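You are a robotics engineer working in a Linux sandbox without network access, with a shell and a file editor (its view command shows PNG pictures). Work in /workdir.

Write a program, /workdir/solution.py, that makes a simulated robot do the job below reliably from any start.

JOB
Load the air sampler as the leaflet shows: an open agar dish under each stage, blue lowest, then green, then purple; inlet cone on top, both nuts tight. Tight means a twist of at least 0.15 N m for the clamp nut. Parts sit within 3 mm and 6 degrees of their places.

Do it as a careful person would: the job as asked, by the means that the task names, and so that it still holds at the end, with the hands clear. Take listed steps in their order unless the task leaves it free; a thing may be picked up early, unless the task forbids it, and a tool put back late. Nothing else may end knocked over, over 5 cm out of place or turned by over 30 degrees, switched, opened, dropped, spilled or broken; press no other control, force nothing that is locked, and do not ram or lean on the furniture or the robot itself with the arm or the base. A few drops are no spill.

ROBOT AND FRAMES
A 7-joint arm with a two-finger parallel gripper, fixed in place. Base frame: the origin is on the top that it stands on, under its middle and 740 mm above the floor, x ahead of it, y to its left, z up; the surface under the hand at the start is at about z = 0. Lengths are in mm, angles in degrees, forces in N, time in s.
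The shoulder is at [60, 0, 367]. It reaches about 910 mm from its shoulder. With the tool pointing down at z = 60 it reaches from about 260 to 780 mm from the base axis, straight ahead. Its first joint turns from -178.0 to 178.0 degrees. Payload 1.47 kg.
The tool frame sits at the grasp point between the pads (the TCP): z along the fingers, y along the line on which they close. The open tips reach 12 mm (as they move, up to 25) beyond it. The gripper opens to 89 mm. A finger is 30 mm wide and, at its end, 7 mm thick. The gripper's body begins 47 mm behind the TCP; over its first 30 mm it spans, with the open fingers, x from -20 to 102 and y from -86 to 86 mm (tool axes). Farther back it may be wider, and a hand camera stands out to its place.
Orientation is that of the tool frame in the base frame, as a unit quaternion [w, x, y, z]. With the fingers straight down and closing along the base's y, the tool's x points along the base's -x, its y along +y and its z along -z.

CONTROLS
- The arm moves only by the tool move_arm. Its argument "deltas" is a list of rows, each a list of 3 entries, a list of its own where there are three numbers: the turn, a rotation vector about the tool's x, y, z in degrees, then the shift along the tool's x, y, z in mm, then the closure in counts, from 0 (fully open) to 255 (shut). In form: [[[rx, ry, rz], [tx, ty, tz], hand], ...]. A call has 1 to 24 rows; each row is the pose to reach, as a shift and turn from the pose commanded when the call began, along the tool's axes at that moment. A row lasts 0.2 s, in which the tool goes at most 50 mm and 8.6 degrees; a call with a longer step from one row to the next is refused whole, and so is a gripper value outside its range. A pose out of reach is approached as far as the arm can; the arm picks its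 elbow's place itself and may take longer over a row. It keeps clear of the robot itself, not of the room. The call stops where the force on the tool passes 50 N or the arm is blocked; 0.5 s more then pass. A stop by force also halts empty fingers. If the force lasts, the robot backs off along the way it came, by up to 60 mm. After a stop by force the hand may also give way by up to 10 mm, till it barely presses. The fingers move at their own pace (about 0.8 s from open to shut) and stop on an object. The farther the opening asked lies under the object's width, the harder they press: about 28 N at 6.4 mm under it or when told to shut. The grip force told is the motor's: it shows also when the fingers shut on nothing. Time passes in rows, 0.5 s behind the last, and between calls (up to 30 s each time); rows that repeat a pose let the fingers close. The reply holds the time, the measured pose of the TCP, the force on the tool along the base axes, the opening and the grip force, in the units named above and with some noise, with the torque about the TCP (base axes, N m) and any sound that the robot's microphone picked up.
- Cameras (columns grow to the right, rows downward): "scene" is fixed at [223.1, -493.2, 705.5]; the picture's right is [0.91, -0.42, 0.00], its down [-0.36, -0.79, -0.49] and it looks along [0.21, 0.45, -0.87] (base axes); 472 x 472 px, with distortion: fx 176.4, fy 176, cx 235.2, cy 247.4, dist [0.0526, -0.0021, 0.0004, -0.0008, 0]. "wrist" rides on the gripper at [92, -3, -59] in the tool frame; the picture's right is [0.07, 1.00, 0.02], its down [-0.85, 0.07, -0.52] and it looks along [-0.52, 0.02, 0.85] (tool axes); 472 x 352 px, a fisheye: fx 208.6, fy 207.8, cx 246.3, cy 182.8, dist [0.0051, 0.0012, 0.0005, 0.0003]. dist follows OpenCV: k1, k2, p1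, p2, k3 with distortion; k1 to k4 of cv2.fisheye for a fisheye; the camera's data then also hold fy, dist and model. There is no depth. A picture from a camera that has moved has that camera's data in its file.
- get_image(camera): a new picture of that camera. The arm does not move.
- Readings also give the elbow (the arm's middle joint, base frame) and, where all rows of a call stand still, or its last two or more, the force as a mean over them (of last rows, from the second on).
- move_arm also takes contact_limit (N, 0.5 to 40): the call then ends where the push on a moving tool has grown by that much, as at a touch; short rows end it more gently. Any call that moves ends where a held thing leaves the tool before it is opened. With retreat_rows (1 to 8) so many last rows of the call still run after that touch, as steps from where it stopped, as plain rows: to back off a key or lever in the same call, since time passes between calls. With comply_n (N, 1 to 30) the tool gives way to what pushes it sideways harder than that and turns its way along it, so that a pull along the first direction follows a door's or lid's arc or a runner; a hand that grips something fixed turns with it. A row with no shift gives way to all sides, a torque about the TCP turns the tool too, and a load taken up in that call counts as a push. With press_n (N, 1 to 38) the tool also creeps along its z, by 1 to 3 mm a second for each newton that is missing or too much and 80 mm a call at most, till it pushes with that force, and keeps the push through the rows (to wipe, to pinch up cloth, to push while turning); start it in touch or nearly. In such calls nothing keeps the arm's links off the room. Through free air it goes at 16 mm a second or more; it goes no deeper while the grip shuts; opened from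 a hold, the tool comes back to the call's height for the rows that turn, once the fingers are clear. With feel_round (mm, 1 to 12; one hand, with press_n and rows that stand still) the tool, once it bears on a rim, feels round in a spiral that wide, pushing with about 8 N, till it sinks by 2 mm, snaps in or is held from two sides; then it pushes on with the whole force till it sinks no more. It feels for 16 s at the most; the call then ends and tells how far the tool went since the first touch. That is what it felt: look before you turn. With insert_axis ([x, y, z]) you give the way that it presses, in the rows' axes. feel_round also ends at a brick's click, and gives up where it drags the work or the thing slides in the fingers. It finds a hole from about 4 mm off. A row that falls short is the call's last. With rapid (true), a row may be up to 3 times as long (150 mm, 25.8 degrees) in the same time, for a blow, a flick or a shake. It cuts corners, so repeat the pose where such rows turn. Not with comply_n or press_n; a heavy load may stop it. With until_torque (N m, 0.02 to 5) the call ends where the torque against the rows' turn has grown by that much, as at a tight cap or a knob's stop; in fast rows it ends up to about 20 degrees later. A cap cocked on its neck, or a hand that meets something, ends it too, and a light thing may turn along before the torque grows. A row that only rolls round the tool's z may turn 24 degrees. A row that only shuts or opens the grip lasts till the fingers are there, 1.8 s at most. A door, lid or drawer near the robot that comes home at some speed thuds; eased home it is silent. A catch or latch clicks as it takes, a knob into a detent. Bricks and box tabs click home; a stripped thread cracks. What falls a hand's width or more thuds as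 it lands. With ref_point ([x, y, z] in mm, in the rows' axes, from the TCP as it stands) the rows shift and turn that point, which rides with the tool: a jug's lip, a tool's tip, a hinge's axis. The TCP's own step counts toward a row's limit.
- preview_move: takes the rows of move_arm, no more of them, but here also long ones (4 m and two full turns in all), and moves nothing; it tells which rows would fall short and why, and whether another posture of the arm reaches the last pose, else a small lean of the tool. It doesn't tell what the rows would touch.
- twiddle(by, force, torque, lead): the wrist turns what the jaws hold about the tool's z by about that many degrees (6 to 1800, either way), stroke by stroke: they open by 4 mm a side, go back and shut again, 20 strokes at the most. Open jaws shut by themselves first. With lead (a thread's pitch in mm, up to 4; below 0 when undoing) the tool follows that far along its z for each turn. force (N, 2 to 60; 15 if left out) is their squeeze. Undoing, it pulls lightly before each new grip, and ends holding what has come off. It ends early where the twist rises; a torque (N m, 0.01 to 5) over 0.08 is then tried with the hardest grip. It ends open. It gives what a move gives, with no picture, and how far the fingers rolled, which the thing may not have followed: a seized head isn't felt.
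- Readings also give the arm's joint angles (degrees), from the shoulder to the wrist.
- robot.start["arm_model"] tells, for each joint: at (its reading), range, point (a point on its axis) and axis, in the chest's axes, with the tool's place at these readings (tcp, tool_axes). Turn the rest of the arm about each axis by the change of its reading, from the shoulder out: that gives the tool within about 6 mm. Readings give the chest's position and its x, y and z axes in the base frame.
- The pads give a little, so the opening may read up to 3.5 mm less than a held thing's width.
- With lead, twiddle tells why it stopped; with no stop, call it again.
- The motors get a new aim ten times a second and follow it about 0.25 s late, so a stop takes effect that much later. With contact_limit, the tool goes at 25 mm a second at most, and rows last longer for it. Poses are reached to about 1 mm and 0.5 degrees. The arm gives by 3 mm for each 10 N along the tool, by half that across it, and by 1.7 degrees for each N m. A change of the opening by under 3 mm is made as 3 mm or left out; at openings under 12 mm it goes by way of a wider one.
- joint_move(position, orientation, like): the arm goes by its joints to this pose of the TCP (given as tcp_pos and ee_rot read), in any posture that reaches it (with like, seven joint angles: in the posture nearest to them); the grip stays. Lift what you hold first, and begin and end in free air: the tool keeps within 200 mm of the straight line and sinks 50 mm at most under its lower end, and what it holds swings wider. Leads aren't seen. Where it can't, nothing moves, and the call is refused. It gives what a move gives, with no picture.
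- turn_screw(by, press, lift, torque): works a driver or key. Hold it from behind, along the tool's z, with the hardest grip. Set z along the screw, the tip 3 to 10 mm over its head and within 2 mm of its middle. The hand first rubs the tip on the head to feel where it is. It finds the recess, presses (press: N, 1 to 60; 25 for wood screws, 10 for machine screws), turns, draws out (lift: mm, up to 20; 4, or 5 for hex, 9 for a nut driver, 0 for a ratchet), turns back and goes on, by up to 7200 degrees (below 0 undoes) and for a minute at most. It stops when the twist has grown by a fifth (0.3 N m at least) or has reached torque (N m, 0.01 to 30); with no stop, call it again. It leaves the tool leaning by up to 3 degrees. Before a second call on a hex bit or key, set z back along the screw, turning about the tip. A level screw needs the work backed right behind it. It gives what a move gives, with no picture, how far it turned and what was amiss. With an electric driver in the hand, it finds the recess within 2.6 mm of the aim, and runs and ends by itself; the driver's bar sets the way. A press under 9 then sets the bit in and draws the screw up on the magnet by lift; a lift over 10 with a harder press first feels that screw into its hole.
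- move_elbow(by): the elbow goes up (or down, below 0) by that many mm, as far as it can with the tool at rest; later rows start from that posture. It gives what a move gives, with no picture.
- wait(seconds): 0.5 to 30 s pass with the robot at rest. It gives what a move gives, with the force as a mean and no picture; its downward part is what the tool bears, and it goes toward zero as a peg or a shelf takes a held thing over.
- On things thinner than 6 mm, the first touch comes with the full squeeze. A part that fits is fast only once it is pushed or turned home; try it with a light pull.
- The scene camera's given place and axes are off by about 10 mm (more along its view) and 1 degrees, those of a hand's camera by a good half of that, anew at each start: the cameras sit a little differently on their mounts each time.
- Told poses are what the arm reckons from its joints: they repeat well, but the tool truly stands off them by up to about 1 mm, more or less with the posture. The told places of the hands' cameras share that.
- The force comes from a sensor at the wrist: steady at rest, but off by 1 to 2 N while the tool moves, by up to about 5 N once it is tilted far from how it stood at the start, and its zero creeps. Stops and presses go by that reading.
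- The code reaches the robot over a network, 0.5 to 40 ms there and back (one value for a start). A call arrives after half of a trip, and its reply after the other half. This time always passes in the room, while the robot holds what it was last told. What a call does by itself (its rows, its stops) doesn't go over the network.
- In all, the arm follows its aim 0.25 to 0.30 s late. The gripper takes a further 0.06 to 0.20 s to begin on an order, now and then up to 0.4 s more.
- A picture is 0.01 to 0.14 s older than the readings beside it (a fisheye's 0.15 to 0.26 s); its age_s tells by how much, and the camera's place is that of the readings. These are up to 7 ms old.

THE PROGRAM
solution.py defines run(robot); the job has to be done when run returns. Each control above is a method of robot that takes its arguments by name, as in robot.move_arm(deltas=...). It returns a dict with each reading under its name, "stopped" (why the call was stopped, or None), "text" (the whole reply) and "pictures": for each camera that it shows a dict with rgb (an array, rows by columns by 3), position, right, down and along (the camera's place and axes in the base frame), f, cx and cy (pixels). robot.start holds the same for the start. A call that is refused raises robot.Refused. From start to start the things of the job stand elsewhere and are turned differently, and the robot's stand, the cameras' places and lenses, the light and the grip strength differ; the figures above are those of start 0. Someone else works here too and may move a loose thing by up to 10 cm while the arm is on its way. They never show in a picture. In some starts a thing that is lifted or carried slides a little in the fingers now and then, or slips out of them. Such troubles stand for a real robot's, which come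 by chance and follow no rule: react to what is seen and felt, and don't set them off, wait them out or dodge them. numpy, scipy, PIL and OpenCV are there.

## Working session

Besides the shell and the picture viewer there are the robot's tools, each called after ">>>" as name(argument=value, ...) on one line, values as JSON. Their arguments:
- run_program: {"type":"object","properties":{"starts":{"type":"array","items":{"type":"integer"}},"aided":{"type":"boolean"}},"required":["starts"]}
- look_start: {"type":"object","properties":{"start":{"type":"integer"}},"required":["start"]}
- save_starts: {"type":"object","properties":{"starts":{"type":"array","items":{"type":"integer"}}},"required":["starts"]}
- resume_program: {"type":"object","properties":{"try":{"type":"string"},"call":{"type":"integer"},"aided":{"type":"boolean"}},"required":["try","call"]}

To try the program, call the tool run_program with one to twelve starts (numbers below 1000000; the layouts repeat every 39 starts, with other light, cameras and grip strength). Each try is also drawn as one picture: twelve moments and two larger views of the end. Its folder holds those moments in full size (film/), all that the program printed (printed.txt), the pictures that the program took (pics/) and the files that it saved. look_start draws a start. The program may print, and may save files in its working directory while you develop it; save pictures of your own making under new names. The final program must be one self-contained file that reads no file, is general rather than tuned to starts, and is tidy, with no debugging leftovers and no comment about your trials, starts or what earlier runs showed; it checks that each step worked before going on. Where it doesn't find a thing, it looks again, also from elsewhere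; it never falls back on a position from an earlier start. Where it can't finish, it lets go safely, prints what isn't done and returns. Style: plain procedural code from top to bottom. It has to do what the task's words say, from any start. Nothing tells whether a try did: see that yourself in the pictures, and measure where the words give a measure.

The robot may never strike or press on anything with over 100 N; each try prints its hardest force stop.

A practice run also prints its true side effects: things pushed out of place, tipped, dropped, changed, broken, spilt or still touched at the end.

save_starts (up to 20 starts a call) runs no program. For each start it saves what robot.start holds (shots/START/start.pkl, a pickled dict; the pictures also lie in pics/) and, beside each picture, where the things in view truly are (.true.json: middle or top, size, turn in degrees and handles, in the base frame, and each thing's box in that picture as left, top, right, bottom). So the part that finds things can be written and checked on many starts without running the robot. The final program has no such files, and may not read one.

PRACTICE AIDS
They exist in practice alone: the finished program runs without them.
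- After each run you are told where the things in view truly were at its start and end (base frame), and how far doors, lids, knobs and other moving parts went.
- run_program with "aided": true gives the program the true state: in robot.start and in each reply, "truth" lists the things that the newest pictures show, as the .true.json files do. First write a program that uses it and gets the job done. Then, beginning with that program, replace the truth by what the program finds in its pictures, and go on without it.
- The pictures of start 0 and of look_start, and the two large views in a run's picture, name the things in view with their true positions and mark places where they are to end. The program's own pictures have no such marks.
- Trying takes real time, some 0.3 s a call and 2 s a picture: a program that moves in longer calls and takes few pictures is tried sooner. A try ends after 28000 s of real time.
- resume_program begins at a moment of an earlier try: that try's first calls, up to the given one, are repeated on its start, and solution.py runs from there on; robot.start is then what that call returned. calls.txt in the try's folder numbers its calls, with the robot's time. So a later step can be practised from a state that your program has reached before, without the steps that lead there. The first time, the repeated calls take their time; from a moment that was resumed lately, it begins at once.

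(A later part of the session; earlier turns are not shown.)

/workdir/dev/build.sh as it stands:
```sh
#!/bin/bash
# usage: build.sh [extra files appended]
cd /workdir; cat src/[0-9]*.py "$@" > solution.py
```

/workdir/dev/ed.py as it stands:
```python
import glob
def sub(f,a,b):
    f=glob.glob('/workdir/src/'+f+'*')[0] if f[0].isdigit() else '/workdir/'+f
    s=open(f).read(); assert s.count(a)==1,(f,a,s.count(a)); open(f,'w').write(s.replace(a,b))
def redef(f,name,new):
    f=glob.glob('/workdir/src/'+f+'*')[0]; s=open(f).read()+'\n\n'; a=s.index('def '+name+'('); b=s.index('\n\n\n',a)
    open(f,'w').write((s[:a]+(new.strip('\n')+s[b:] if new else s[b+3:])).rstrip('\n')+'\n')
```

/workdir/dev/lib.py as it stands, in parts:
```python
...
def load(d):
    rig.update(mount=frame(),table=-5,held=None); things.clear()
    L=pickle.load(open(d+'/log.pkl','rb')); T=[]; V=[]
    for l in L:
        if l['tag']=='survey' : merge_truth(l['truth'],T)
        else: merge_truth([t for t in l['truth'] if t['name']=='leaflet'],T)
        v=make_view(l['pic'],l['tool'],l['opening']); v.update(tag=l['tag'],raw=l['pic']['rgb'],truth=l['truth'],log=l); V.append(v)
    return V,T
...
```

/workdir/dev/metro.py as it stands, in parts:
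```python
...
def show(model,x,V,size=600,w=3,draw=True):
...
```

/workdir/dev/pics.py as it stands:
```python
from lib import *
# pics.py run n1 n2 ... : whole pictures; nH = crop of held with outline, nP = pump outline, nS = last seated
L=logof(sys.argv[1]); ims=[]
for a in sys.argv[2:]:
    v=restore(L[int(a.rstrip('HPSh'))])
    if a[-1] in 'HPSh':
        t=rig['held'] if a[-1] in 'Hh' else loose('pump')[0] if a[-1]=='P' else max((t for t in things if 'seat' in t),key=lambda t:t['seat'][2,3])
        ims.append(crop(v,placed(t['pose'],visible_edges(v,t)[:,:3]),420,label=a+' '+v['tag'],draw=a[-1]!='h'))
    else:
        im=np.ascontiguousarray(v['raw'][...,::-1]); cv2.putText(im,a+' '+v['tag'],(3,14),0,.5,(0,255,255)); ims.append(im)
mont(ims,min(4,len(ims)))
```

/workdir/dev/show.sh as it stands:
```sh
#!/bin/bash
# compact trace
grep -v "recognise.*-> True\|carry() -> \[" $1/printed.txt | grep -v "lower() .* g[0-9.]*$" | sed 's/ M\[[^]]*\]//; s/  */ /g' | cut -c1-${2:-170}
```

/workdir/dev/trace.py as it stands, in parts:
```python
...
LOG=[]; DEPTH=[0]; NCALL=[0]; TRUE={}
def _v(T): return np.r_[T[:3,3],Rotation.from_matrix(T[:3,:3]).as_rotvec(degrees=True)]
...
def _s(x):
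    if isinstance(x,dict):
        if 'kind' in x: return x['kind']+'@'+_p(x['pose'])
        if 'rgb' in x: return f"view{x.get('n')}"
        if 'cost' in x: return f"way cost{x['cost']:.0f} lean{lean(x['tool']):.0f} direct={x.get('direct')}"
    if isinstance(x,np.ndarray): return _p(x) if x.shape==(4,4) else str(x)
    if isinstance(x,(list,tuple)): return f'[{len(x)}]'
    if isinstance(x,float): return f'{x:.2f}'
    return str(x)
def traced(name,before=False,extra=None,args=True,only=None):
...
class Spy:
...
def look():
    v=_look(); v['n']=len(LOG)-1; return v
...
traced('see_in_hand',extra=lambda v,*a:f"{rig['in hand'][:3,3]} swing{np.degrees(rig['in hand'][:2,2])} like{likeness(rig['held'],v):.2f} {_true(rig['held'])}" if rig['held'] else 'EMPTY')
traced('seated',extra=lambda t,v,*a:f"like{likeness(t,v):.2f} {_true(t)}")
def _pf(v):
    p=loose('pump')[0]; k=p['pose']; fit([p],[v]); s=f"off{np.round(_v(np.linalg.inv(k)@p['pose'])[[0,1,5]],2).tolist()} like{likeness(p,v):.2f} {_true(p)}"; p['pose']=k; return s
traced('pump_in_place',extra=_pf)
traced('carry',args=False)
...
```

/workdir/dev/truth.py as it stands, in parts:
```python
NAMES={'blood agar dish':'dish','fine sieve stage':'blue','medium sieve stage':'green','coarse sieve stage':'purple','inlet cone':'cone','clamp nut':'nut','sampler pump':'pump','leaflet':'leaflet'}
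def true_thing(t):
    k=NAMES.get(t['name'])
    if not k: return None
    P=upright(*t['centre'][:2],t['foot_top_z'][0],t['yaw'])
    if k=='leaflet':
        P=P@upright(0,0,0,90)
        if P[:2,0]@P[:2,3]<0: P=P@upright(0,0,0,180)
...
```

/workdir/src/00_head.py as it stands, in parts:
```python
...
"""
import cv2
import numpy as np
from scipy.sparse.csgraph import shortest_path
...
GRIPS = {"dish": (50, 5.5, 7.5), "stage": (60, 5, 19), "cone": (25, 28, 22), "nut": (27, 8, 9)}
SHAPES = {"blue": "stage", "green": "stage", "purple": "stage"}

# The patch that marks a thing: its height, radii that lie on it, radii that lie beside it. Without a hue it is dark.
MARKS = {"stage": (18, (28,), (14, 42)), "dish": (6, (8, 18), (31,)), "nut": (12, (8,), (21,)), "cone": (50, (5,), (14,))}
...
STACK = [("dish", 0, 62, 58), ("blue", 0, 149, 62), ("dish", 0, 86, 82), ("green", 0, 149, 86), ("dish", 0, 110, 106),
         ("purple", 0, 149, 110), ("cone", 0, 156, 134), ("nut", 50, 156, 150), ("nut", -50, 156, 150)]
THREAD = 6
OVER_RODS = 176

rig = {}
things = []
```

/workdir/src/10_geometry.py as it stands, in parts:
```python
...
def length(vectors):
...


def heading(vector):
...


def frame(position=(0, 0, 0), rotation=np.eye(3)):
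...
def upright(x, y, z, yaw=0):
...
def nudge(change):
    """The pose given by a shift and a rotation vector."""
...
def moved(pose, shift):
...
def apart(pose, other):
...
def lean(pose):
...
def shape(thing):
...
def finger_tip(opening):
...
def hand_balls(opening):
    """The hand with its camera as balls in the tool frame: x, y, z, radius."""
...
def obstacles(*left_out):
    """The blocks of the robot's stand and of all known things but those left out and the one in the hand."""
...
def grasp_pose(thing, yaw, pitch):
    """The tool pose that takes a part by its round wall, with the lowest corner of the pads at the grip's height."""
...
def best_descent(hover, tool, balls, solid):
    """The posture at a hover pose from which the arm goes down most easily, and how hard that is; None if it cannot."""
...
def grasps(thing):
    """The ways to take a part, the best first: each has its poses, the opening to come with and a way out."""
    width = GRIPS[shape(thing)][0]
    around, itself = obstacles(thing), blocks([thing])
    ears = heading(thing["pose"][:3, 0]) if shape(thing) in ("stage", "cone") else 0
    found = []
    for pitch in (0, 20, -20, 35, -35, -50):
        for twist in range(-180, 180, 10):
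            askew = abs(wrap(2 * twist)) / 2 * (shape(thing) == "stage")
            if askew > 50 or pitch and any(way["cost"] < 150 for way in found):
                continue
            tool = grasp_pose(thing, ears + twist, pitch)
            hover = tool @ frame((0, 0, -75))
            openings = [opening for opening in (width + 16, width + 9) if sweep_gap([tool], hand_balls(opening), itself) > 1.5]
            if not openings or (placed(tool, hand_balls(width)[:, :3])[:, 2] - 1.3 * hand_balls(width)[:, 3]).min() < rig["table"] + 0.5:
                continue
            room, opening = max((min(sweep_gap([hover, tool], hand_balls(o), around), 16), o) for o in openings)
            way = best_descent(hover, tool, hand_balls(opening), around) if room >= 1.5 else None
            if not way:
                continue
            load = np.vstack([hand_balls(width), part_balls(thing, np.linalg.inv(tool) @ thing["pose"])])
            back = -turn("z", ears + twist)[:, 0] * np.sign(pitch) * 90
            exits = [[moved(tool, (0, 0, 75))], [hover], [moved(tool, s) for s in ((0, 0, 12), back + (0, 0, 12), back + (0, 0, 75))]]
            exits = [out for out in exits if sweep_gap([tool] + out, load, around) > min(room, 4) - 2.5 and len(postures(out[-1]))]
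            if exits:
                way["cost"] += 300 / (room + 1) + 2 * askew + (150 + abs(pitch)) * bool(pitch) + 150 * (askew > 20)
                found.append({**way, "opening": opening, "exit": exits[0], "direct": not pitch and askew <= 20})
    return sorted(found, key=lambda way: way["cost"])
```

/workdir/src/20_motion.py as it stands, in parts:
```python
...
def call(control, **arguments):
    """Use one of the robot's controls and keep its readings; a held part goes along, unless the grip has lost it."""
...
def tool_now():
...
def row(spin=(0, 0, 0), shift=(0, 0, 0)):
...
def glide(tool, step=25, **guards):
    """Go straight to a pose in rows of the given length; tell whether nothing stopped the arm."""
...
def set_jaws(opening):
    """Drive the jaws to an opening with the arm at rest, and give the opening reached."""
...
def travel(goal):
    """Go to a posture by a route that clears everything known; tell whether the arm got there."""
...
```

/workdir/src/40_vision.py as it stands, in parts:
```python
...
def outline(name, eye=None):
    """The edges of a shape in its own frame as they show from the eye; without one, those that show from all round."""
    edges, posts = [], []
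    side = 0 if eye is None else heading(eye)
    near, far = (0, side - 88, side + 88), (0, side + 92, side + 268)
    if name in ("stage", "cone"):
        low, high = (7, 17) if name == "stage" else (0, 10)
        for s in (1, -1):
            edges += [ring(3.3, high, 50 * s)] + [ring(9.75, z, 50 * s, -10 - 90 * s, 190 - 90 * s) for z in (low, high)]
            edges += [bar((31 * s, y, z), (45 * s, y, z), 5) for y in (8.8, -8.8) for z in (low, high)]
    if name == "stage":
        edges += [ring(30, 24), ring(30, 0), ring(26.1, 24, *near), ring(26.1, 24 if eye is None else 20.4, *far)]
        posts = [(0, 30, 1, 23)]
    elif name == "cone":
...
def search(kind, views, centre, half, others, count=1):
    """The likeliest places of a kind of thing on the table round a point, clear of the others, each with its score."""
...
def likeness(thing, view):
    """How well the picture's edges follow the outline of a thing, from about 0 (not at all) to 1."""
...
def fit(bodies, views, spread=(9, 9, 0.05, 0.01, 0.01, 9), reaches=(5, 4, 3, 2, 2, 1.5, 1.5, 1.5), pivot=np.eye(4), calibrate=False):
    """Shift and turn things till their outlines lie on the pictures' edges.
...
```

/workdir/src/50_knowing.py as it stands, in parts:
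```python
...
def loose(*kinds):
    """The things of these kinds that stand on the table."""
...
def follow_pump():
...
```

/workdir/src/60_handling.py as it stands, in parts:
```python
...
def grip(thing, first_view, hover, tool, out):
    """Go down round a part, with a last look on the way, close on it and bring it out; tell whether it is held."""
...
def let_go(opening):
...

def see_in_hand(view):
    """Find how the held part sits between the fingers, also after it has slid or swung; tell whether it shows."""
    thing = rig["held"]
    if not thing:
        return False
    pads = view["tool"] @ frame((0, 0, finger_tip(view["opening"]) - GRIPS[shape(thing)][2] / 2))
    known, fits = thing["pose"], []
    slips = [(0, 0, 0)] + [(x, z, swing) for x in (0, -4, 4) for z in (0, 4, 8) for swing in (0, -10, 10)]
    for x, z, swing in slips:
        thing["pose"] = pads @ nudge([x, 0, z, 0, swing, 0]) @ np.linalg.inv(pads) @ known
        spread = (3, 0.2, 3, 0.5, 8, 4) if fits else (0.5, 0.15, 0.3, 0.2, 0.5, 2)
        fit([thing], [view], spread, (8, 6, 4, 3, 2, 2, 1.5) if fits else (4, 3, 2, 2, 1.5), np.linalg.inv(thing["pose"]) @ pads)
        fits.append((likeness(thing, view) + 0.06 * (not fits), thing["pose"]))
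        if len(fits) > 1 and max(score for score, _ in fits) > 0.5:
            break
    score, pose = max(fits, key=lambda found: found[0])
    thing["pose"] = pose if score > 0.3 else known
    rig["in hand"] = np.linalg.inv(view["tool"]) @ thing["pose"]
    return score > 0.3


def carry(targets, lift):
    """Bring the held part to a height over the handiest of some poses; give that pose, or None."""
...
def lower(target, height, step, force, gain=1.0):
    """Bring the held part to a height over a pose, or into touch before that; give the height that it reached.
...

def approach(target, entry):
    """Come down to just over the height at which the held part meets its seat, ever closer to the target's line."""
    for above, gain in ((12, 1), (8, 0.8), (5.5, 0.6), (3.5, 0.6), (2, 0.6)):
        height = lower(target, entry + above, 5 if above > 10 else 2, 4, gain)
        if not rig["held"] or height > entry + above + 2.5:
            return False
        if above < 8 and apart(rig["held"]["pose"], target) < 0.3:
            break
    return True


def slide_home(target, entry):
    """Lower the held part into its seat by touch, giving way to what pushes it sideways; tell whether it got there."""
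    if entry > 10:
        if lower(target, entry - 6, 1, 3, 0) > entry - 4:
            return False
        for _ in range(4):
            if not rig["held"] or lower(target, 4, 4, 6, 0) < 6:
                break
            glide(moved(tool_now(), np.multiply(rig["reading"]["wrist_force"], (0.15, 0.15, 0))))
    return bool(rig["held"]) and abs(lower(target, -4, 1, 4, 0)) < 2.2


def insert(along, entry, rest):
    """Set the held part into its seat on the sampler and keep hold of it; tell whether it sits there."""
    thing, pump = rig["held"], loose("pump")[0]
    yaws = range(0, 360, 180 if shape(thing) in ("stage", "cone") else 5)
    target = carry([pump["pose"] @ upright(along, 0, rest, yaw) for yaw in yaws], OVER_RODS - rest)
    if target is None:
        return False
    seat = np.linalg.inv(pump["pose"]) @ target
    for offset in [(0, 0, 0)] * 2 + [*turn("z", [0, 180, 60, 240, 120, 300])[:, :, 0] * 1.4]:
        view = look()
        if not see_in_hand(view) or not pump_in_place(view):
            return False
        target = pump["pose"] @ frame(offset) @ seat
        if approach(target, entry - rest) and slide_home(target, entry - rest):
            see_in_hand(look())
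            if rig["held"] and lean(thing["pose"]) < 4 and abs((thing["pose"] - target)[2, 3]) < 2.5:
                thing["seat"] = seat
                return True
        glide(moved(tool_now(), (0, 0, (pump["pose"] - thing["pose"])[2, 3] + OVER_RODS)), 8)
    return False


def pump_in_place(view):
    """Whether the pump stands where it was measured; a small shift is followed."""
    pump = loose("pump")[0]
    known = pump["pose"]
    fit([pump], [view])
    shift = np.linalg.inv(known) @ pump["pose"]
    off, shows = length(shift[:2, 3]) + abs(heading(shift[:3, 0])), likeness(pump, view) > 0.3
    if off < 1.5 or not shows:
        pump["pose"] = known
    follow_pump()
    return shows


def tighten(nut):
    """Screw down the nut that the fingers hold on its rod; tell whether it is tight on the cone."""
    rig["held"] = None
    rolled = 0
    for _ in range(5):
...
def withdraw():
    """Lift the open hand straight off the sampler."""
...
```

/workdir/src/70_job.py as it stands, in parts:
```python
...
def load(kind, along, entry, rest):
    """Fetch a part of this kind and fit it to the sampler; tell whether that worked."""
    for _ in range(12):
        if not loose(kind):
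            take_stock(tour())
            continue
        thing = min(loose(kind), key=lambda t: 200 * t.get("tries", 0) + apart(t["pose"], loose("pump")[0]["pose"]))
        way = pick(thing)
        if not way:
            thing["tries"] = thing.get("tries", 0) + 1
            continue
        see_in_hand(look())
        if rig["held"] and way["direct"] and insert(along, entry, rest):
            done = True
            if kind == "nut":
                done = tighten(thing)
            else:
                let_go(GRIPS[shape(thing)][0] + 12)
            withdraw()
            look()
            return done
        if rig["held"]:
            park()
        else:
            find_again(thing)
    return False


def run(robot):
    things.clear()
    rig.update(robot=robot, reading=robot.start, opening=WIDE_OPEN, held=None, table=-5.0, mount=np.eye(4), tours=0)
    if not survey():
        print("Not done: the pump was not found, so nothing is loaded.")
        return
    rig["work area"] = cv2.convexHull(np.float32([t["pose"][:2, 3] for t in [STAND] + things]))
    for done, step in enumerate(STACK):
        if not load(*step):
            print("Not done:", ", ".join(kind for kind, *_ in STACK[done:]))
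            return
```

View /workdir/dev/v.png

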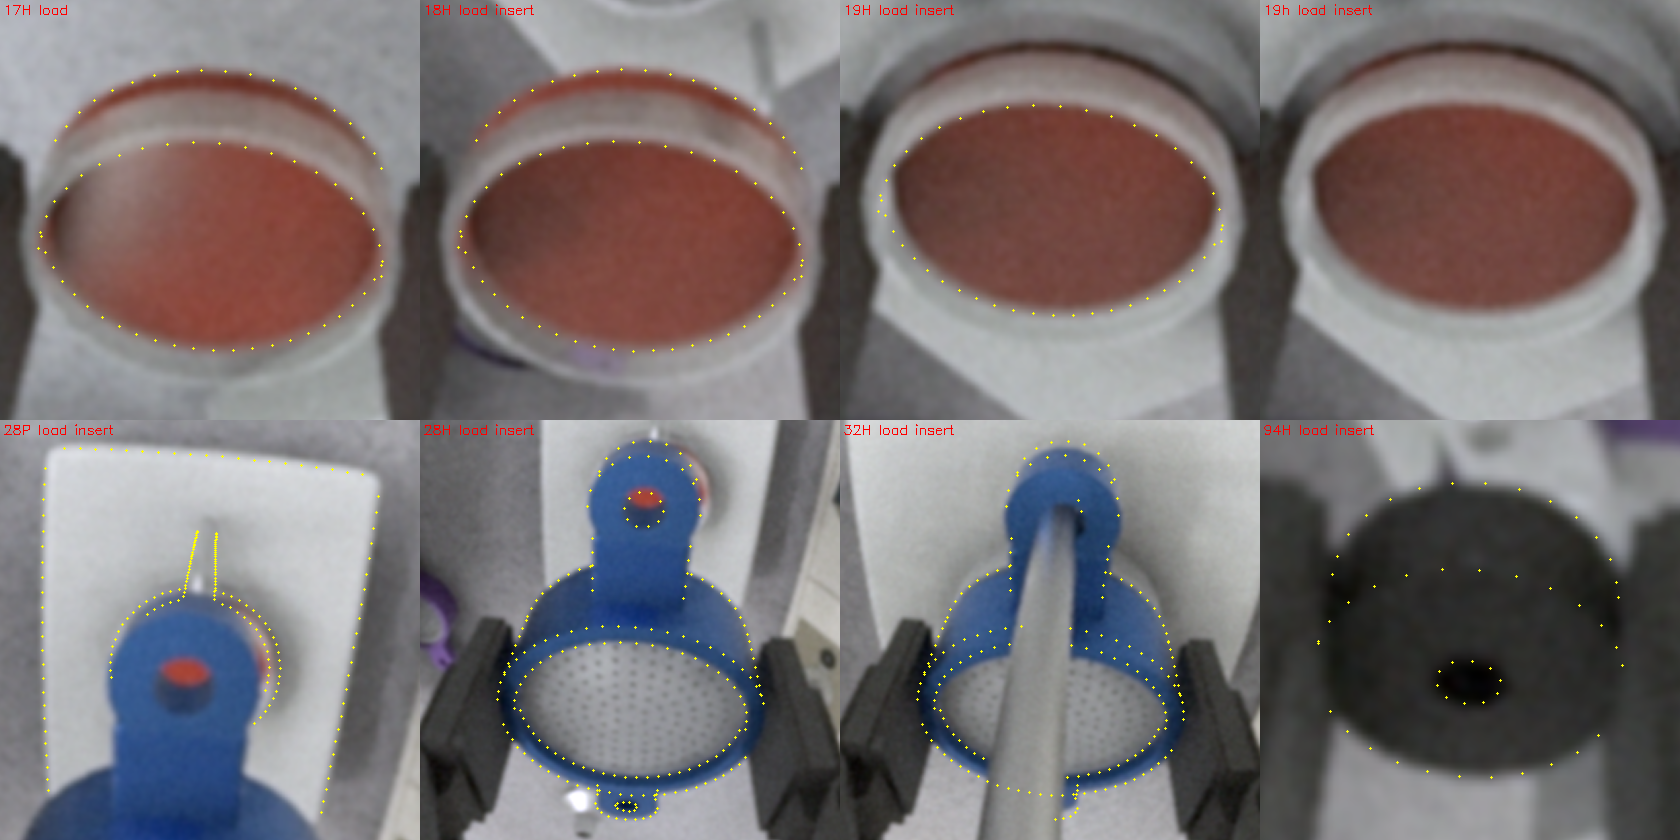

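```bash
cd /workdir && sed -n '118,131p' runs/011_start1/calls.txt | cut -c1-150; cat > dev/resume.py <<'E'

def take_up(robot,run_dir,view):
    L=pickle.load(open(f'/workdir/runs/{run_dir}/log.pkl','rb')); T,R=L[view]['state']; things[:]=T; rig.update(R); rig.update(robot=Spy(robot),reading=robot.start)
    return L
E
cat > dev/e1.py <<'E'

def run(robot):
    take_up(robot,'011_start1',28); np.set_printoptions(precision=2)
    pump=loose('pump')[0]; th=rig['held']; see_in_hand(look())
    T=min((pump['pose']@upright(0,0,0,y) for y in(0,180)),key=lambda p:np.abs(p-th['pose'])[:3,:3].sum())
    def W():
        r=call('wait',seconds=.6); return np.r_[T[:3,:3].T@r['mean force'],T[:3,:3].T@r['moment']]
    def at(x,y,z,step=1,force=2,yaw=0):
        glide(T@upright(x,y,z,yaw)@np.linalg.inv(rig['in hand']),step,contact_limit=force); s=bool(rig['reading']['stopped']); w=W()-W0
        p=_v(np.linalg.inv(T)@th['pose']); return f"to {x,y,z,yaw} at{p} W{w} {'STOP' if s else ''}"
    W0=0; at(0,0,158,5); at(0,0,152); W0=W()
    print(at(0,0,140))
    for z in(140,120):
        if z==120:
            for x,y in((0,0),(.5,0),(1,0),(-.5,0),(-1,0),(0,.5),(0,1),(0,-.5),(0,-1),(0,0)):
                at(x,y,138,2,6); at(x,y,135.5); print('gate',at(x,y,129,.5,1.5))
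            see_in_hand(look()); print(at(0,0,120))
        for x,y,w in((2,0,0),(-2,0,0),(0,2,0),(0,-2,0),(0,0,2),(0,0,-2)):
            k=1 if z==140 else .6
            at(0,0,z,1,6); print('play',at(x*k,y*k,z,.25,2,w*k))
        at(0,0,z,1,6); see_in_hand(look())
E
dev/build.sh dev/truth.py dev/trace.py dev/resume.py dev/e1.py
```

```text
118 172.6 s move_arm
119 173.7 s move_arm
120 175.5 s move_arm
121 177.0 s move_arm
122 178.0 s wait
123 178.0 s get_image
124 181.3 s joint_move
125 182.6 s joint_move
126 182.6 s preview_move
127 183.6 s wait
128 183.7 s get_image
129 185.1 s move_arm
130 186.2 s move_arm
131 187.1 s move_arm
```

>>> resume_program(try="011_start1", call=127, aided=true)

```text
start 1: the program ran to its end; ended at 341 s after 129 calls; force stops 0; side effects: sampler fine is still touched; picture: runs/012_start1/film.png
truly, at the start (base frame, mm): blood agar dish middle [300.0, 347.0, -1.0], turned 119.0 degrees; fine sieve stage middle [394.0, -23.0, 5.0], turned -62.0 degrees; blood agar dish middle [85.0, 550.0, -1.0], turned 132.0 degrees; medium sieve stage middle [191.0, -289.0, 5.0], turned -118.0 degrees; blood agar dish middle [238.0, 423.0, -1.0], turned 70.0 degrees; coarse sieve stage middle [174.0, -5.0, 5.0], turned -59.0 degrees; inlet cone middle [373.0, -223.0, 18.0], turned -71.0 degrees; clamp nut middle [231.0, 548.0, 1.0], turned -67.0 degrees; clamp nut middle [331.0, 535.0, 1.0], turned -22.0 degrees; sampler pump middle [306.0, 169.0, 71.0], turned -73.0 degrees; leaflet middle [504.0, 211.0, 125.0], turned -73.0 degrees
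truly, at the end (base frame, mm): blood agar dish middle [307.0, 172.0, 60.0], turned 126.0 degrees; fine sieve stage middle [305.0, 169.0, 125.0], turned 107.0 degrees; blood agar dish middle [85.0, 550.0, -1.0], turned 132.0 degrees; medium sieve stage middle [191.0, -289.0, 5.0], turned -118.0 degrees; blood agar dish middle [238.0, 423.0, -1.0], turned 70.0 degrees; coarse sieve stage middle [174.0, -5.0, 5.0], turned -59.0 degrees; inlet cone middle [373.0, -223.0, 18.0], turned -71.0 degrees; sampler pump middle [306.0, 169.0, 71.0], turned -73.0 degrees; leaflet middle [504.0, 211.0, 125.0], turned -73.0 degrees
at[ -0.12   0.13 140.19   0.19  -0.04   1.93] W[-1.07 -0.55  0.73 -0.05  0.   -0.36] 
play to (0, 0, 140, -2) at[  0.08   0.15 140.18   0.28   0.02  -1.83] W[-1.62  0.56  0.32 -0.02  0.01  0.3 ] STOP
  37  228.7 see_in_hand(view1) -> True [-1.13  0.2  26.96] swing[-0.06 -0.13] like0.75 ERR[0.1  0.25 0.34] yaw-0.3 tilt0
gate to (0, 0, 129, 0) at[  0.65  -0.52 129.     0.16   0.22  -0.13] W[-0.05 -0.13  0.08  0.02 -0.01  0.  ] 
gate to (0.5, 0, 129, 0) at[  0.12  -0.29 129.21  -0.08  -0.24   0.38] W[-0.09  0.13  0.02 -0.02 -0.04 -0.  ] 
gate to (1, 0, 129, 0) at[  0.96  -0.66 129.41  -0.08  -0.24  -0.13] W[-0.03  0.03  0.12 -0.02 -0.04 -0.  ] 
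gate to (-0.5, 0, 129, 0) at[ -0.7    0.2  135.     0.16   0.22  -0.2 ] W[-0.06 -0.17  1.04 -0.02  0.01  0.01] STOP
gate to (-1, 0, 129, 0) at[ -0.76   0.02 136.4    0.16   0.22   0.29] W[-0.03  0.18  0.1  -0.02 -0.04 -0.  ] STOP
gate to (0, 0.5, 129, 0) at[ -0.18   0.88 135.     0.16   0.22  -0.13] W[-0.07  0.41  1.65 -0.01 -0.01  0.01] STOP
gate to (0, 1, 129, 0) at[ -0.58   0.84 135.01   0.22   0.13  -0.13] W[-0.05 -0.02  1.27 -0.05 -0.09 -0.01] STOP
gate to (0, -0.5, 129, 0) at[  0.29  -1.12 134.82  -0.42  -0.35  -0.13] W[-0.02  0.33  0.11 -0.05 -0.04 -0.  ] STOP
gate to (0, -1, 129, 0) at[  0.18  -0.91 135.21   0.29   0.03  -0.13] W[-0.    0.62 -0.15 -0.05 -0.04  0.02] STOP
gate to (0, 0, 129, 0) at[  0.54  -0.54 129.02   0.06  -0.42  -0.03] W[-0.22 -0.04  0.35 -0.01 -0.05 -0.  ] 
  99  305.6 see_in_hand(view2) -> True [-0.86  0.41 26.76] swing[-0.05 -0.12] like0.75 ERR[-0.23 -0.53  0.25] yaw-0.3 tilt0
to (0, 0, 120, 0) at[ -0.17   0.08 119.9   -0.26   0.18  -0.11] W[-0.11 -0.02 -0.   -0.02 -0.02 -0.  ] 
play to (1.2, 0.0, 120, 0.0) at[  0.75   0.15 120.31   0.22   0.11   0.05] W[-0.3   0.22  0.13 -0.02 -0.04 -0.01] 
play to (-1.2, 0.0, 120, 0.0) at[ -0.68   0.14 120.    -0.26   0.18   0.21] W[ 0.23  0.18 -0.01 -0.03 -0.02 -0.  ] STOP
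play to (0.0, 1.2, 120, 0.0) at[  0.35   1.07 120.31   0.13   0.04  -0.2 ] W[-0.7  -1.1  -0.23 -0.04 -0.03  0.06] 
play to (0.0, -1.2, 120, 0.0) at[ -0.05  -0.44 120.01   0.22   0.11   0.21] W[-0.03  0.8   0.16 -0.03 -0.02 -0.03] STOP
play to (0.0, 0.0, 120, 1.2) at[  0.17   0.2  120.2   -0.26   0.18   1.04] W[-0.38  0.48  0.53 -0.   -0.04 -0.08] 
play to (0.0, 0.0, 120, -1.2) at[  0.1    0.14 120.3   -0.19   0.09  -1.26] W[ 0.2   1.24  0.26  0.01 -0.07  0.07] 
 129  340.8 see_in_hand(view3) -> True [-1.12  0.22 26.72] swing[-0.05 -0.1 ] like0.74 ERR[ 0.21  0.6  -0.11] yaw-0.2 tilt0
```

```bash
cd /workdir && head -9 runs/012_start1/printed.txt; python3 - <<'E'
import pickle,numpy as np
L=pickle.load(open('/workdir/runs/011_start1/log.pkl','rb'))
last=None
for i,l in enumerate(L):
    s=[(t['name'][:6],t['centre'],t['yaw'] if 'dish' not in t['name'] else '',t['tilt'],t['foot_top_z']) for t in l['truth'] if abs(t['centre'][0]-306)<10 and abs(t['centre'][1]-170)<10]
    if l['tag']=='load' and not l['state'][1]['held']: print(i,s)
E
```

```text
   2  184.7 see_in_hand(view0) -> True [-0.87  0.17 27.08] swing[ 0.13 -0.25] like0.76 ERR[ 0.22  0.33 -0.18] yaw-0.1 tilt0
to (0, 0, 140, 0) at[  0.04   0.41 139.88   0.03   0.55   0.05] W[ 0.02 -0.15  0.1   0.01 -0.01 -0.  ] 
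play to (2, 0, 140, 0) at[  1.48   0.09 140.18  -0.14   0.01   0.05] W[-2.35  0.19  0.01  0.01  0.04 -0.02] STOP
play to (-2, 0, 140, 0) at[ -0.77  -0.02 140.09   0.19  -0.04  -0.04] W[ 0.02 -0.2   0.06 -0.01 -0.02 -0.  ] STOP
play to (0, 2, 140, 0) at[  0.08   1.09 140.68  -0.2    0.1   -0.04] W[ 0.13 -0.59 -0.02  0.   -0.03  0.01] STOP
play to (0, -2, 140, 0) at[ -0.34  -0.85 140.18   0.28   0.03  -0.04] W[ 0.22  0.23  0.18  0.01 -0.01 -0.01] STOP
play to (0, 0, 140, 2) at[ -0.12   0.13 140.19   0.19  -0.04   1.93] W[-1.07 -0.55  0.73 -0.05  0.   -0.36] 
play to (0, 0, 140, -2) at[  0.08   0.15 140.18   0.28   0.02  -1.83] W[-1.62  0.56  0.32 -0.02  0.01  0.3 ] STOP
  37  228.7 see_in_hand(view1) -> True [-1.13  0.2  26.96] swing[-0.06 -0.13] like0.75 ERR[0.1  0.25 0.34] yaw-0.3 tilt0
24 [('blood ', [307.0, 173.0, 60.0], '', 6, [50.0, 70.0]), ('sample', [306.0, 169.0, 71.0], -73.0, 0, [-7.0, 149.0])]
33 [('blood ', [306.0, 170.0, 57.0], '', 0, [51.0, 64.0]), ('fine s', [306.0, 170.0, 67.0], 107.0, 0, [55.0, 79.0]), ('sample', [306.0, 169.0, 71.0], -73.0, 0, [-7.0, 149.0])]
41 [('blood ', [306.0, 170.0, 57.0], '', 0, [51.0, 64.0]), ('fine s', [306.0, 170.0, 67.0], 107.0, 0, [55.0, 79.0]), ('blood ', [307.0, 171.0, 81.0], '', 0, [75.0, 88.0]), ('sample', [306.0, 169.0, 71.0], -73.0, 0, [-7.0, 149.0])]
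61 [('blood ', [306.0, 170.0, 57.0], '', 0, [51.0, 64.0]), ('fine s', [307.0, 170.0, 67.0], 107.0, 0, [55.0, 79.0]), ('medium', [306.0, 170.0, 91.0], -73.0, 0, [79.0, 103.0]), ('blood ', [307.0, 171.0, 81.0], '', 0, [75.0, 88.0]), ('sample', [306.0, 169.0, 71.0], -73.0, 0, [-7.0, 149.0])]
67 [('blood ', [306.0, 170.0, 57.0], '', 0, [51.0, 64.0]), ('fine s', [307.0, 170.0, 67.0], 107.0, 0, [55.0, 79.0]), ('blood ', [307.0, 169.0, 105.0], '', 0, [99.0, 112.0]), ('medium', [306.0, 170.0, 91.0], -73.0, 0, [79.0, 103.0]), ('blood ', [307.0, 171.0, 81.0], '', 0, [75.0, 88.0]), ('sample', [306.0, 169.0, 71.0], -73.0, 0, [-7.0, 149.0])]
80 [('blood ', [306.0, 170.0, 57.0], '', 0, [51.0, 64.0]), ('fine s', [307.0, 170.0, 67.0], 107.0, 0, [55.0, 79.0]), ('blood ', [307.0, 169.0, 105.0], '', 0, [99.0, 112.0]), ('medium', [306.0, 170.0, 91.0], -73.0, 0, [79.0, 103.0]), ('blood ', [307.0, 171.0, 81.0], '', 0, [75.0, 88.0]), ('coarse', [306.0, 170.0, 115.0], 106.0, 0, [103.0, 127.0]), ('sample', [306.0, 169.0, 71.0], -73.0, 0, [-7.0, 149.0])]
90 [('blood ', [306.0, 170.0, 57.0], '', 0, [51.0, 64.0]), ('fine s', [307.0, 170.0, 67.0], 107.0, 0, [55.0, 79.0]), ('blood ', [307.0, 169.0, 105.0], '', 0, [99.0, 112.0]), ('medium', [306.0, 170.0, 91.0], -73.0, 0, [79.0, 103.0]), ('blood ', [307.0, 171.0, 81.0], '', 0, [75.0, 88.0]), ('coarse', [306.0, 170.0, 115.0], 106.0, 0, [103.0, 127.0]), ('inlet ', [306.0, 170.0, 152.0], -74.0, 0, [127.0, 177.0]), ('sample', [306.0, 169.0, 71.0], -73.0, 0, [-7.0, 149.0])]
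96 [('blood ', [306.0, 170.0, 57.0], '', 0, [51.0, 64.0]), ('fine s', [307.0, 170.0, 67.0], 107.0, 0, [55.0, 79.0]), ('blood ', [307.0, 169.0, 105.0], '', 0, [99.0, 112.0]), ('medium', [306.0, 170.0, 91.0], -73.0, 0, [79.0, 103.0]), ('blood ', [307.0, 171.0, 81.0], '', 0, [75.0, 88.0]), ('coarse', [307.0, 169.0, 115.0], 107.0, 0, [103.0, 127.0]), ('inlet ', [305.0, 173.0, 156.0], -73.0, 9, [122.0, 190.0]), ('sample', [306.0, 170.0, 71.0], -73.0, 0, [-7.0, 149.0])]
```

```bash
cd /workdir && python3 - <<'E'
import pickle,numpy as np
L=pickle.load(open('/workdir/runs/011_start1/log.pkl','rb'))
for i in(95,96): print([(t['foot_top_z'],t['yaw']) for t in L[i]['truth'] if 'nut' in t['name']])
for n in ['s050_nut_on','s051_nut_turned','s052_nut_turned','s053_nut_turned']:
    d=pickle.load(open(f'/workdir/runs/006_start0/{n}.pkl','rb')); print(d['tcp_pos'],[(t['foot_top_z'],t['yaw']) for t in d['truth'] if 'nut' in t['name']])
E
grep rolled runs/006_start0/printed.txt
```

```text
[([143.0, 160.0], 1.0)]
[([-7.0, 10.0], -67.0), ([135.0, 152.0], 26.0)]
[336.8, 168.3, 181.5] [([0.0, 17.0], 85.0), ([150.0, 167.0], -85.0)]
[337.1, 168.1, 178.3] [([147.0, 164.0], -16.0)]
[336.5, 168.2, 175.4] [([0.0, 17.0], 85.0), ([144.0, 161.0], 144.0)]
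[336.8, 168.0, 174.3] [([144.0, 161.0], -83.0)]
fingers rolled: 1010.0
fingers rolled: 920.0
fingers rolled: 214.0
fingers rolled: 1.0
```

```bash
cd /workdir && cat > dev/e2.py <<'E'

def run(robot):
    take_up(robot,'011_start1',95); np.set_printoptions(precision=2); rig['held']=None
    def tr():
        look(); return [(t['name'][:5],t['foot_top_z'],t['yaw'],t['tilt']) for t in LOG[-1]['truth'] if ('nut' in t['name'] or 'cone' in t['name']) and t['centre'][2]>50]
    tot=0
    for by in [720,720,360]+[90]*10:
        r=call('twiddle',by=by,lead=1,torque=.2); tot+=r['fingers rolled']; rig['opening']=r['opening']; print('TOTAL',tot,tr())
        if tot>1700:
            set_jaws(15); m0=call('wait',seconds=.5)['moment'][2]
            r=call('move_arm',deltas=[row((0,0,2*k)) for k in range(1,6)],until_torque=.2); print('   probe',m0,r['moment'],r['wrist_force'],r['grasp_force'],r['stopped']); set_jaws(38); tot+=10
            if r['stopped']: break
E
dev/build.sh dev/truth.py dev/trace.py dev/resume.py dev/e2.py
```

```text
(no output)
```

>>> resume_program(try="011_start1", call=593, aided=true)

```text
start 1: the program ran to its end; ended at 1089 s after 83 calls; force stops 0; side effects: sampler inlet is still touched; picture: runs/013_start1/film.png
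truly, at the start (base frame, mm): blood agar dish middle [300.0, 347.0, -1.0], turned 119.0 degrees; fine sieve stage middle [394.0, -23.0, 5.0], turned -62.0 degrees; blood agar dish middle [85.0, 550.0, -1.0], turned 132.0 degrees; medium sieve stage middle [191.0, -289.0, 5.0], turned -118.0 degrees; blood agar dish middle [238.0, 423.0, -1.0], turned 70.0 degrees; coarse sieve stage middle [174.0, -5.0, 5.0], turned -59.0 degrees; inlet cone middle [373.0, -223.0, 18.0], turned -71.0 degrees; clamp nut middle [231.0, 548.0, 1.0], turned -67.0 degrees; clamp nut middle [331.0, 535.0, 1.0], turned -22.0 degrees; sampler pump middle [306.0, 169.0, 71.0], turned -73.0 degrees; leaflet middle [504.0, 211.0, 125.0], turned -73.0 degrees
truly, at the end (base frame, mm): fine sieve stage middle [306.0, 170.0, 67.0], turned 107.0 degrees; medium sieve stage middle [306.0, 170.0, 91.0], turned -73.0 degrees; coarse sieve stage middle [307.0, 169.0, 115.0], turned 107.0 degrees; inlet cone middle [305.0, 172.0, 155.0], turned -73.0 degrees; clamp nut middle [231.0, 548.0, 1.0], turned -67.0 degrees; clamp nut middle [291.0, 218.0, 143.0], turned 84.0 degrees; sampler pump middle [306.0, 170.0, 71.0], turned -73.0 degrees; leaflet middle [504.0, 211.0, 125.0], turned -73.0 degrees
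le fingers rolled: 90.0 | strokes: 2 [292.1, 217.9, 169.4] op 37.6 g 0.1
TOTAL 1900.0 [('inlet', [127.0, 177.0], -74.0, 0), ('clamp', [137.0, 154.0], -87.0, 0)]
   probe 0.0 [-0.14, 0.16, 0.01] [1.7, 1.0, -0.1] 28.0 None
  21  865.5 ! twiddle fingers rolled: 90.0 | strokes: 2 [292.5, 218.2, 169.7] op 40.5 g 0.0
TOTAL 2000.0 [('inlet', [127.0, 177.0], -74.0, 0), ('clamp', [137.0, 154.0], 173.0, 0)]
   probe 0.02 [-0.12, 0.18, 0.01] [1.3, 0.8, -0.4] 25.1 None
  28  892.2 ! twiddle fingers rolled: 90.0 | strokes: 2 [291.8, 217.4, 169.1] op 37.6 g 0.0
TOTAL 2100.0 [('inlet', [127.0, 177.0], -73.0, 0), ('clamp', [137.0, 154.0], 73.0, 0)]
   probe 0.0 [-0.1, 0.13, 0.02] [0.8, 0.4, -0.2] 28.2 None
  35  919.4 ! twiddle fingers rolled: 90.0 | strokes: 2 [291.9, 217.7, 168.7] op 40.5 g 0.1
TOTAL 2200.0 [('inlet', [126.0, 178.0], -73.0, 1), ('clamp', [137.0, 154.0], -28.0, 0)]
   probe 0.0 [-0.11, 0.2, 0.02] [1.4, 1.3, -0.2] 24.7 None
  42  939.6 ! twiddle fingers rolled: 90.0 | strokes: 2 [291.8, 217.7, 168.1] op 37.6 g 0.1
TOTAL 2300.0 [('inlet', [125.0, 180.0], -73.0, 2), ('clamp', [136.0, 153.0], -128.0, 0)]
   probe 0.02 [-0.13, 0.22, 0.0] [1.1, 1.2, -0.3] 27.6 None
  49  966.4 ! twiddle fingers rolled: 90.0 | strokes: 2 [291.7, 217.7, 168.2] op 40.7 g 0.0
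TOTAL 2400.0 [('inlet', [125.0, 182.0], -73.0, 3), ('clamp', [136.0, 153.0], 132.0, 0)]
   probe -0.01 [-0.21, 0.04, 0.0] [0.6, 0.6, 1.3] 28.0 None
  56  993.7 ! twiddle fingers rolled: 90.0 | strokes: 2 [291.8, 218.1, 168.1] op 40.5 g 0.1
TOTAL 2500.0 [('inlet', [124.0, 184.0], -73.0, 5), ('clamp', [136.0, 153.0], 32.0, 0)]
   probe 0.0 [-0.12, 0.14, 0.02] [0.7, 1.5, 0.0] 27.9 None
  63 1013.5 ! twiddle fingers rolled: 90.0 | strokes: 2 [291.7, 217.9, 168.2] op 40.7 g 0.0
TOTAL 2600.0 [('inlet', [123.0, 186.0], -73.0, 6), ('clamp', [136.0, 153.0], -68.0, 0)]
   probe 0.01 [-0.15, 0.21, -0.02] [0.6, 1.1, -0.1] 27.7 None
  70 1040.0 ! twiddle fingers rolled: 90.0 | strokes: 2 [291.7, 217.6, 169.8] op 40.5 g 0.0
  72 1062.3 !TRUE TILT inlet cone [305.0, 172.0, 155.0] 7
TOTAL 2700.0 [('inlet', [122.0, 188.0], -73.0, 7), ('clamp', [135.0, 152.0], -168.0, 0)]
   probe -0.02 [-0.2, -0.03, 0.01] [0.3, 1.5, -0.1] 25.3 None
  77 1067.9 ! twiddle fingers rolled: 90.0 | strokes: 2 [290.5, 218.1, 169.6] op 38.1 g 0.0
  79 1082.3 !TRUE TILT inlet cone [305.0, 172.0, 155.0] 8
TOTAL 2800.0 [('inlet', [122.0, 189.0], -73.0, 8), ('clamp', [135.0, 152.0], 94.0, 0)]
   probe -0.03 [-0.14, 0.16, 0.09] [1.0, 0.5, -0.1] 28.1 None
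```

```bash
cd /workdir/dev && python3 - <<'E'
from ed import *
redef('60','see_in_hand','''
def see_in_hand(view):
    """Find how the held part sits between the fingers, also after it has slid or swung; tell whether it shows."""
    thing = rig["held"]
    if not thing:
        return False
    pads = view["tool"] @ frame((0, 0, finger_tip(view["opening"]) - GRIPS[shape(thing)][2] / 2))
    known = thing["pose"]
    fits = [(0.35, known)]
    for slide, swing in [(z, angle) for angle in (0, -12, 12, -28, 28) for z in (0, 4, 8)]:
        thing["pose"] = pads @ nudge([0, 0, slide, 0, swing, 0]) @ np.linalg.inv(pads) @ known
        spread = (1.5 if shape(thing) in EARED else 0.3, 0.15, 3, 0.3, 6, 2)
        fit([thing], [view], spread, (7, 5, 4, 3, 2, 2, 1.5), np.linalg.inv(thing["pose"]) @ pads)
        fits.append((likeness(thing, view), thing["pose"]))
        if fits[-1][0] > 0.55:
            break
    thing["pose"] = max(fits, key=lambda found: found[0])[1]
    rig["in hand"] = np.linalg.inv(view["tool"]) @ thing["pose"]
    return thing["pose"] is not known
''')
redef('60','approach','''
def line_up(target, height):
    """Bring the held part to a height over a pose, as nearly onto its line as the arm will go."""
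    if (tool_now() @ rig["in hand"] - target)[2, 3] > height + 9:
        lower(target, height + 5, 5, 5)
    for above in (0.6, 0.3, 0):
        lower(target, height + above, 1.5, 8, 0.8)
        if apart(tool_now() @ rig["in hand"], target) < 0.5:
            break
''')
redef('60','slide_home','''
def feel_down(target, top, bottom, enough):
    """Lower the held part through a narrow stretch by light touches, each time where it is likeliest to pass.

    The heights count from the target; tell whether the part got lower than enough.
    """
    aims = np.mgrid[-3:3.1:0.25, -3:3.1:0.25, 0:1, -1.5:1.6:0.5].reshape(4, -1).T
    chance = 1 / (1 + length(aims * (1, 1, 1, 1.5)) ** 2) ** 1.5
    height = top
    for _ in range(18):
        line_up(target @ upright(*aims[chance.argmax()]), height + 2)
        height = lower(target, bottom, 0.6, 2, 0)
        if height < enough or not rig["held"]:
            return bool(rig["held"])
        blocked = np.linalg.inv(target) @ rig["held"]["pose"]
        play = 1.2 if height > top - 2.5 else 0.7
        chance *= 1 - 0.75 * np.exp(-(length(aims - [*blocked[:2, 3], 0, heading(blocked[:3, 0])]) / play) ** 4)
    return False
''')
redef('60','insert','''
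def insert(along, entry, rest):
    """Set the held part into its seat on the sampler and keep hold of it; tell whether it sits there."""
    thing, pump = rig["held"], loose("pump")[0]
    yaws = range(0, 360, 180 if shape(thing) in EARED else 5)
    target = carry([pump["pose"] @ upright(along, 0, rest, yaw) for yaw in yaws], OVER_RODS - rest)
    top = entry - rest
    stretches = [(top, top - 19, top - 17.5), (10, -3, 2.5)] if shape(thing) == "stage" else [(top, -3, min(top / 2, 3))]
    for _ in range(0 if target is None else 3):
        view = look()
        if not see_in_hand(view) or not pump_in_place(view):
            return False
        if all(feel_down(target, *stretch) for stretch in stretches):
            see_in_hand(look())
            if rig["held"] and lean(thing["pose"]) < 5 and abs((thing["pose"] - target)[2, 3]) < 3:
                thing["seat"] = np.linalg.inv(pump["pose"]) @ target
                return True
        glide(moved(tool_now(), (0, 0, OVER_RODS - (tool_now() @ rig["in hand"] - pump["pose"])[2, 3])), 4)
    return False
''')
redef('60','pump_in_place','''
def pump_in_place(view):
    """Whether the pump still stands where it was measured."""
    pump = loose("pump")[0]
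    known = pump["pose"]
    fit([pump], [view])
    there = likeness(pump, view) > 0.3 and apart(pump["pose"], known) < 4
    pump["pose"] = known
    return there


def seated(thing, view):
    """Whether a picture shows a part level in its seat; its pose is set to what the picture shows."""
    seat = thing["pose"]
    fit([thing], [view], (3, 3, 1, 2, 2, 3))
    return likeness(thing, view) > 0.35 and length((thing["pose"] - seat)[:3, 3]) < 3 and lean(thing["pose"]) < 5
''')
redef('60','tighten','''
def screw(turns):
    """Turn the nut between the fingers until it is tight or has made so many turns; give the turns made and the twist reached."""
    rig["held"], made = None, 0
    while made < turns - 0.05:
        reply = call("twiddle", by=min(1800, 360 * (turns - made)), lead=1, torque=TIGHT)
        rig["opening"] = reply["opening"]
        made += reply["fingers rolled"] / 360
        if reply["stopped"] or reply["fingers rolled"] < 6:
            told = re.search(r"at about ([0-9.]+) N m", str(reply["stopped"]))
            return made, float(told[1]) if told else TIGHT * ("rose to the torque" in str(reply["stopped"]))
    return made, 0


def tighten(nut):
    """Put the fingers round a nut on its rod and screw it tight; give the turns made and the twist reached."""
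    set_jaws(GRIPS["nut"][0] + 11)
    balls, solid = hand_balls(rig["opening"]), obstacles(nut)
    tools = [grasp_pose(nut, heading(loose("pump")[0]["pose"][:3, 0]) + yaw, 0) for yaw in (0, 180)]
    ways = [best_descent(moved(tool, (0, 0, 55)), tool, balls, solid) for tool in tools]
    for way in sorted(filter(None, ways), key=lambda way: way["cost"]):
        if travel(way["joints"]) and pump_in_place(look()):
            result = screw(THREAD + 3) if glide(way["tool"], 4, contact_limit=5) else (0, 0)
            withdraw()
            return result
    return 0, 0
''')
sub('00','import cv2\n','import re\n\nimport cv2\n')
sub('00','OVER_RODS = 176','TIGHT = 0.22\nOVER_RODS = 176')
sub('00','"purple": "stage"}\n','"purple": "stage"}\nEARED = ("stage", "cone")\n')
sub('10','in ("stage", "cone") else 0','in EARED else 0')
sub('40','if name in ("stage", "cone"):','if name in EARED:')
sub('70','''            done = True
            if kind == "nut":
                done = tighten(thing)
            else:
                let_go(GRIPS[shape(thing)][0] + 12)
            withdraw()
            look()
            return done
''','''            if kind == "nut":
                thing["seat"] = moved(thing["seat"], (0, 0, -screw(THREAD - 0.5)[0]))
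            else:
                let_go(GRIPS[shape(thing)][0] + 12)
            withdraw()
            seated(thing, look())
            follow_pump()
            return True
''')
sub('70','''            print("Not done:", ", ".join(kind for kind, *_ in STACK[done:]))
            return
''','''            print("Not done:", ", ".join(kind for kind, *_ in STACK[done:]))
            return
    if not tighten_both():
        print("Not done: the nuts are not both tight.")
    glide(moved(tool_now(), (0, 0, 60)))
    look()
''')
sub('70','''def run(robot):''','''def tighten_both():
    """Tighten the nuts in turn until one of them no longer gives; tell whether both are tight."""
    nuts = sorted((t for t in things if t["kind"] == "nut" and "seat" in t), key=lambda nut: apart(nut["pose"], tool_now()))
    other_twist = 0
    for nut in nuts * 3:
        turns, twist = tighten(nut)
        if min(twist, other_twist) >= 0.17 and turns < 0.1:
            return True
        other_twist = twist
    return False


def run(robot):''')
sub('dev/trace.py',"traced('seated',extra=lambda t,v,*a:f\"like","traced('screw')\ntraced('feel_down',args=False,extra=lambda T,*a:f\"{a} off{np.round(tool_now()[:3,:2].T@(tool_now()@rig['in hand']-T)[:3,3],2).tolist()} {np.round((tool_now()@rig['in hand']-T)[:2,3],2).tolist()}\")\ntraced('seated',extra=lambda t,v,*a:f\"off{_v(np.linalg.inv(loose('pump')[0]['pose']@t['seat'])@t['pose'])} like")
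sub('dev/trace.py',"if isinstance(x,(list,tuple)): return","if isinstance(x,tuple): return str([_s(y) for y in x])\n    if isinstance(x,list): return")
E
cd ..; dev/build.sh dev/truth.py dev/trace.py
```

```text
(no output)
```

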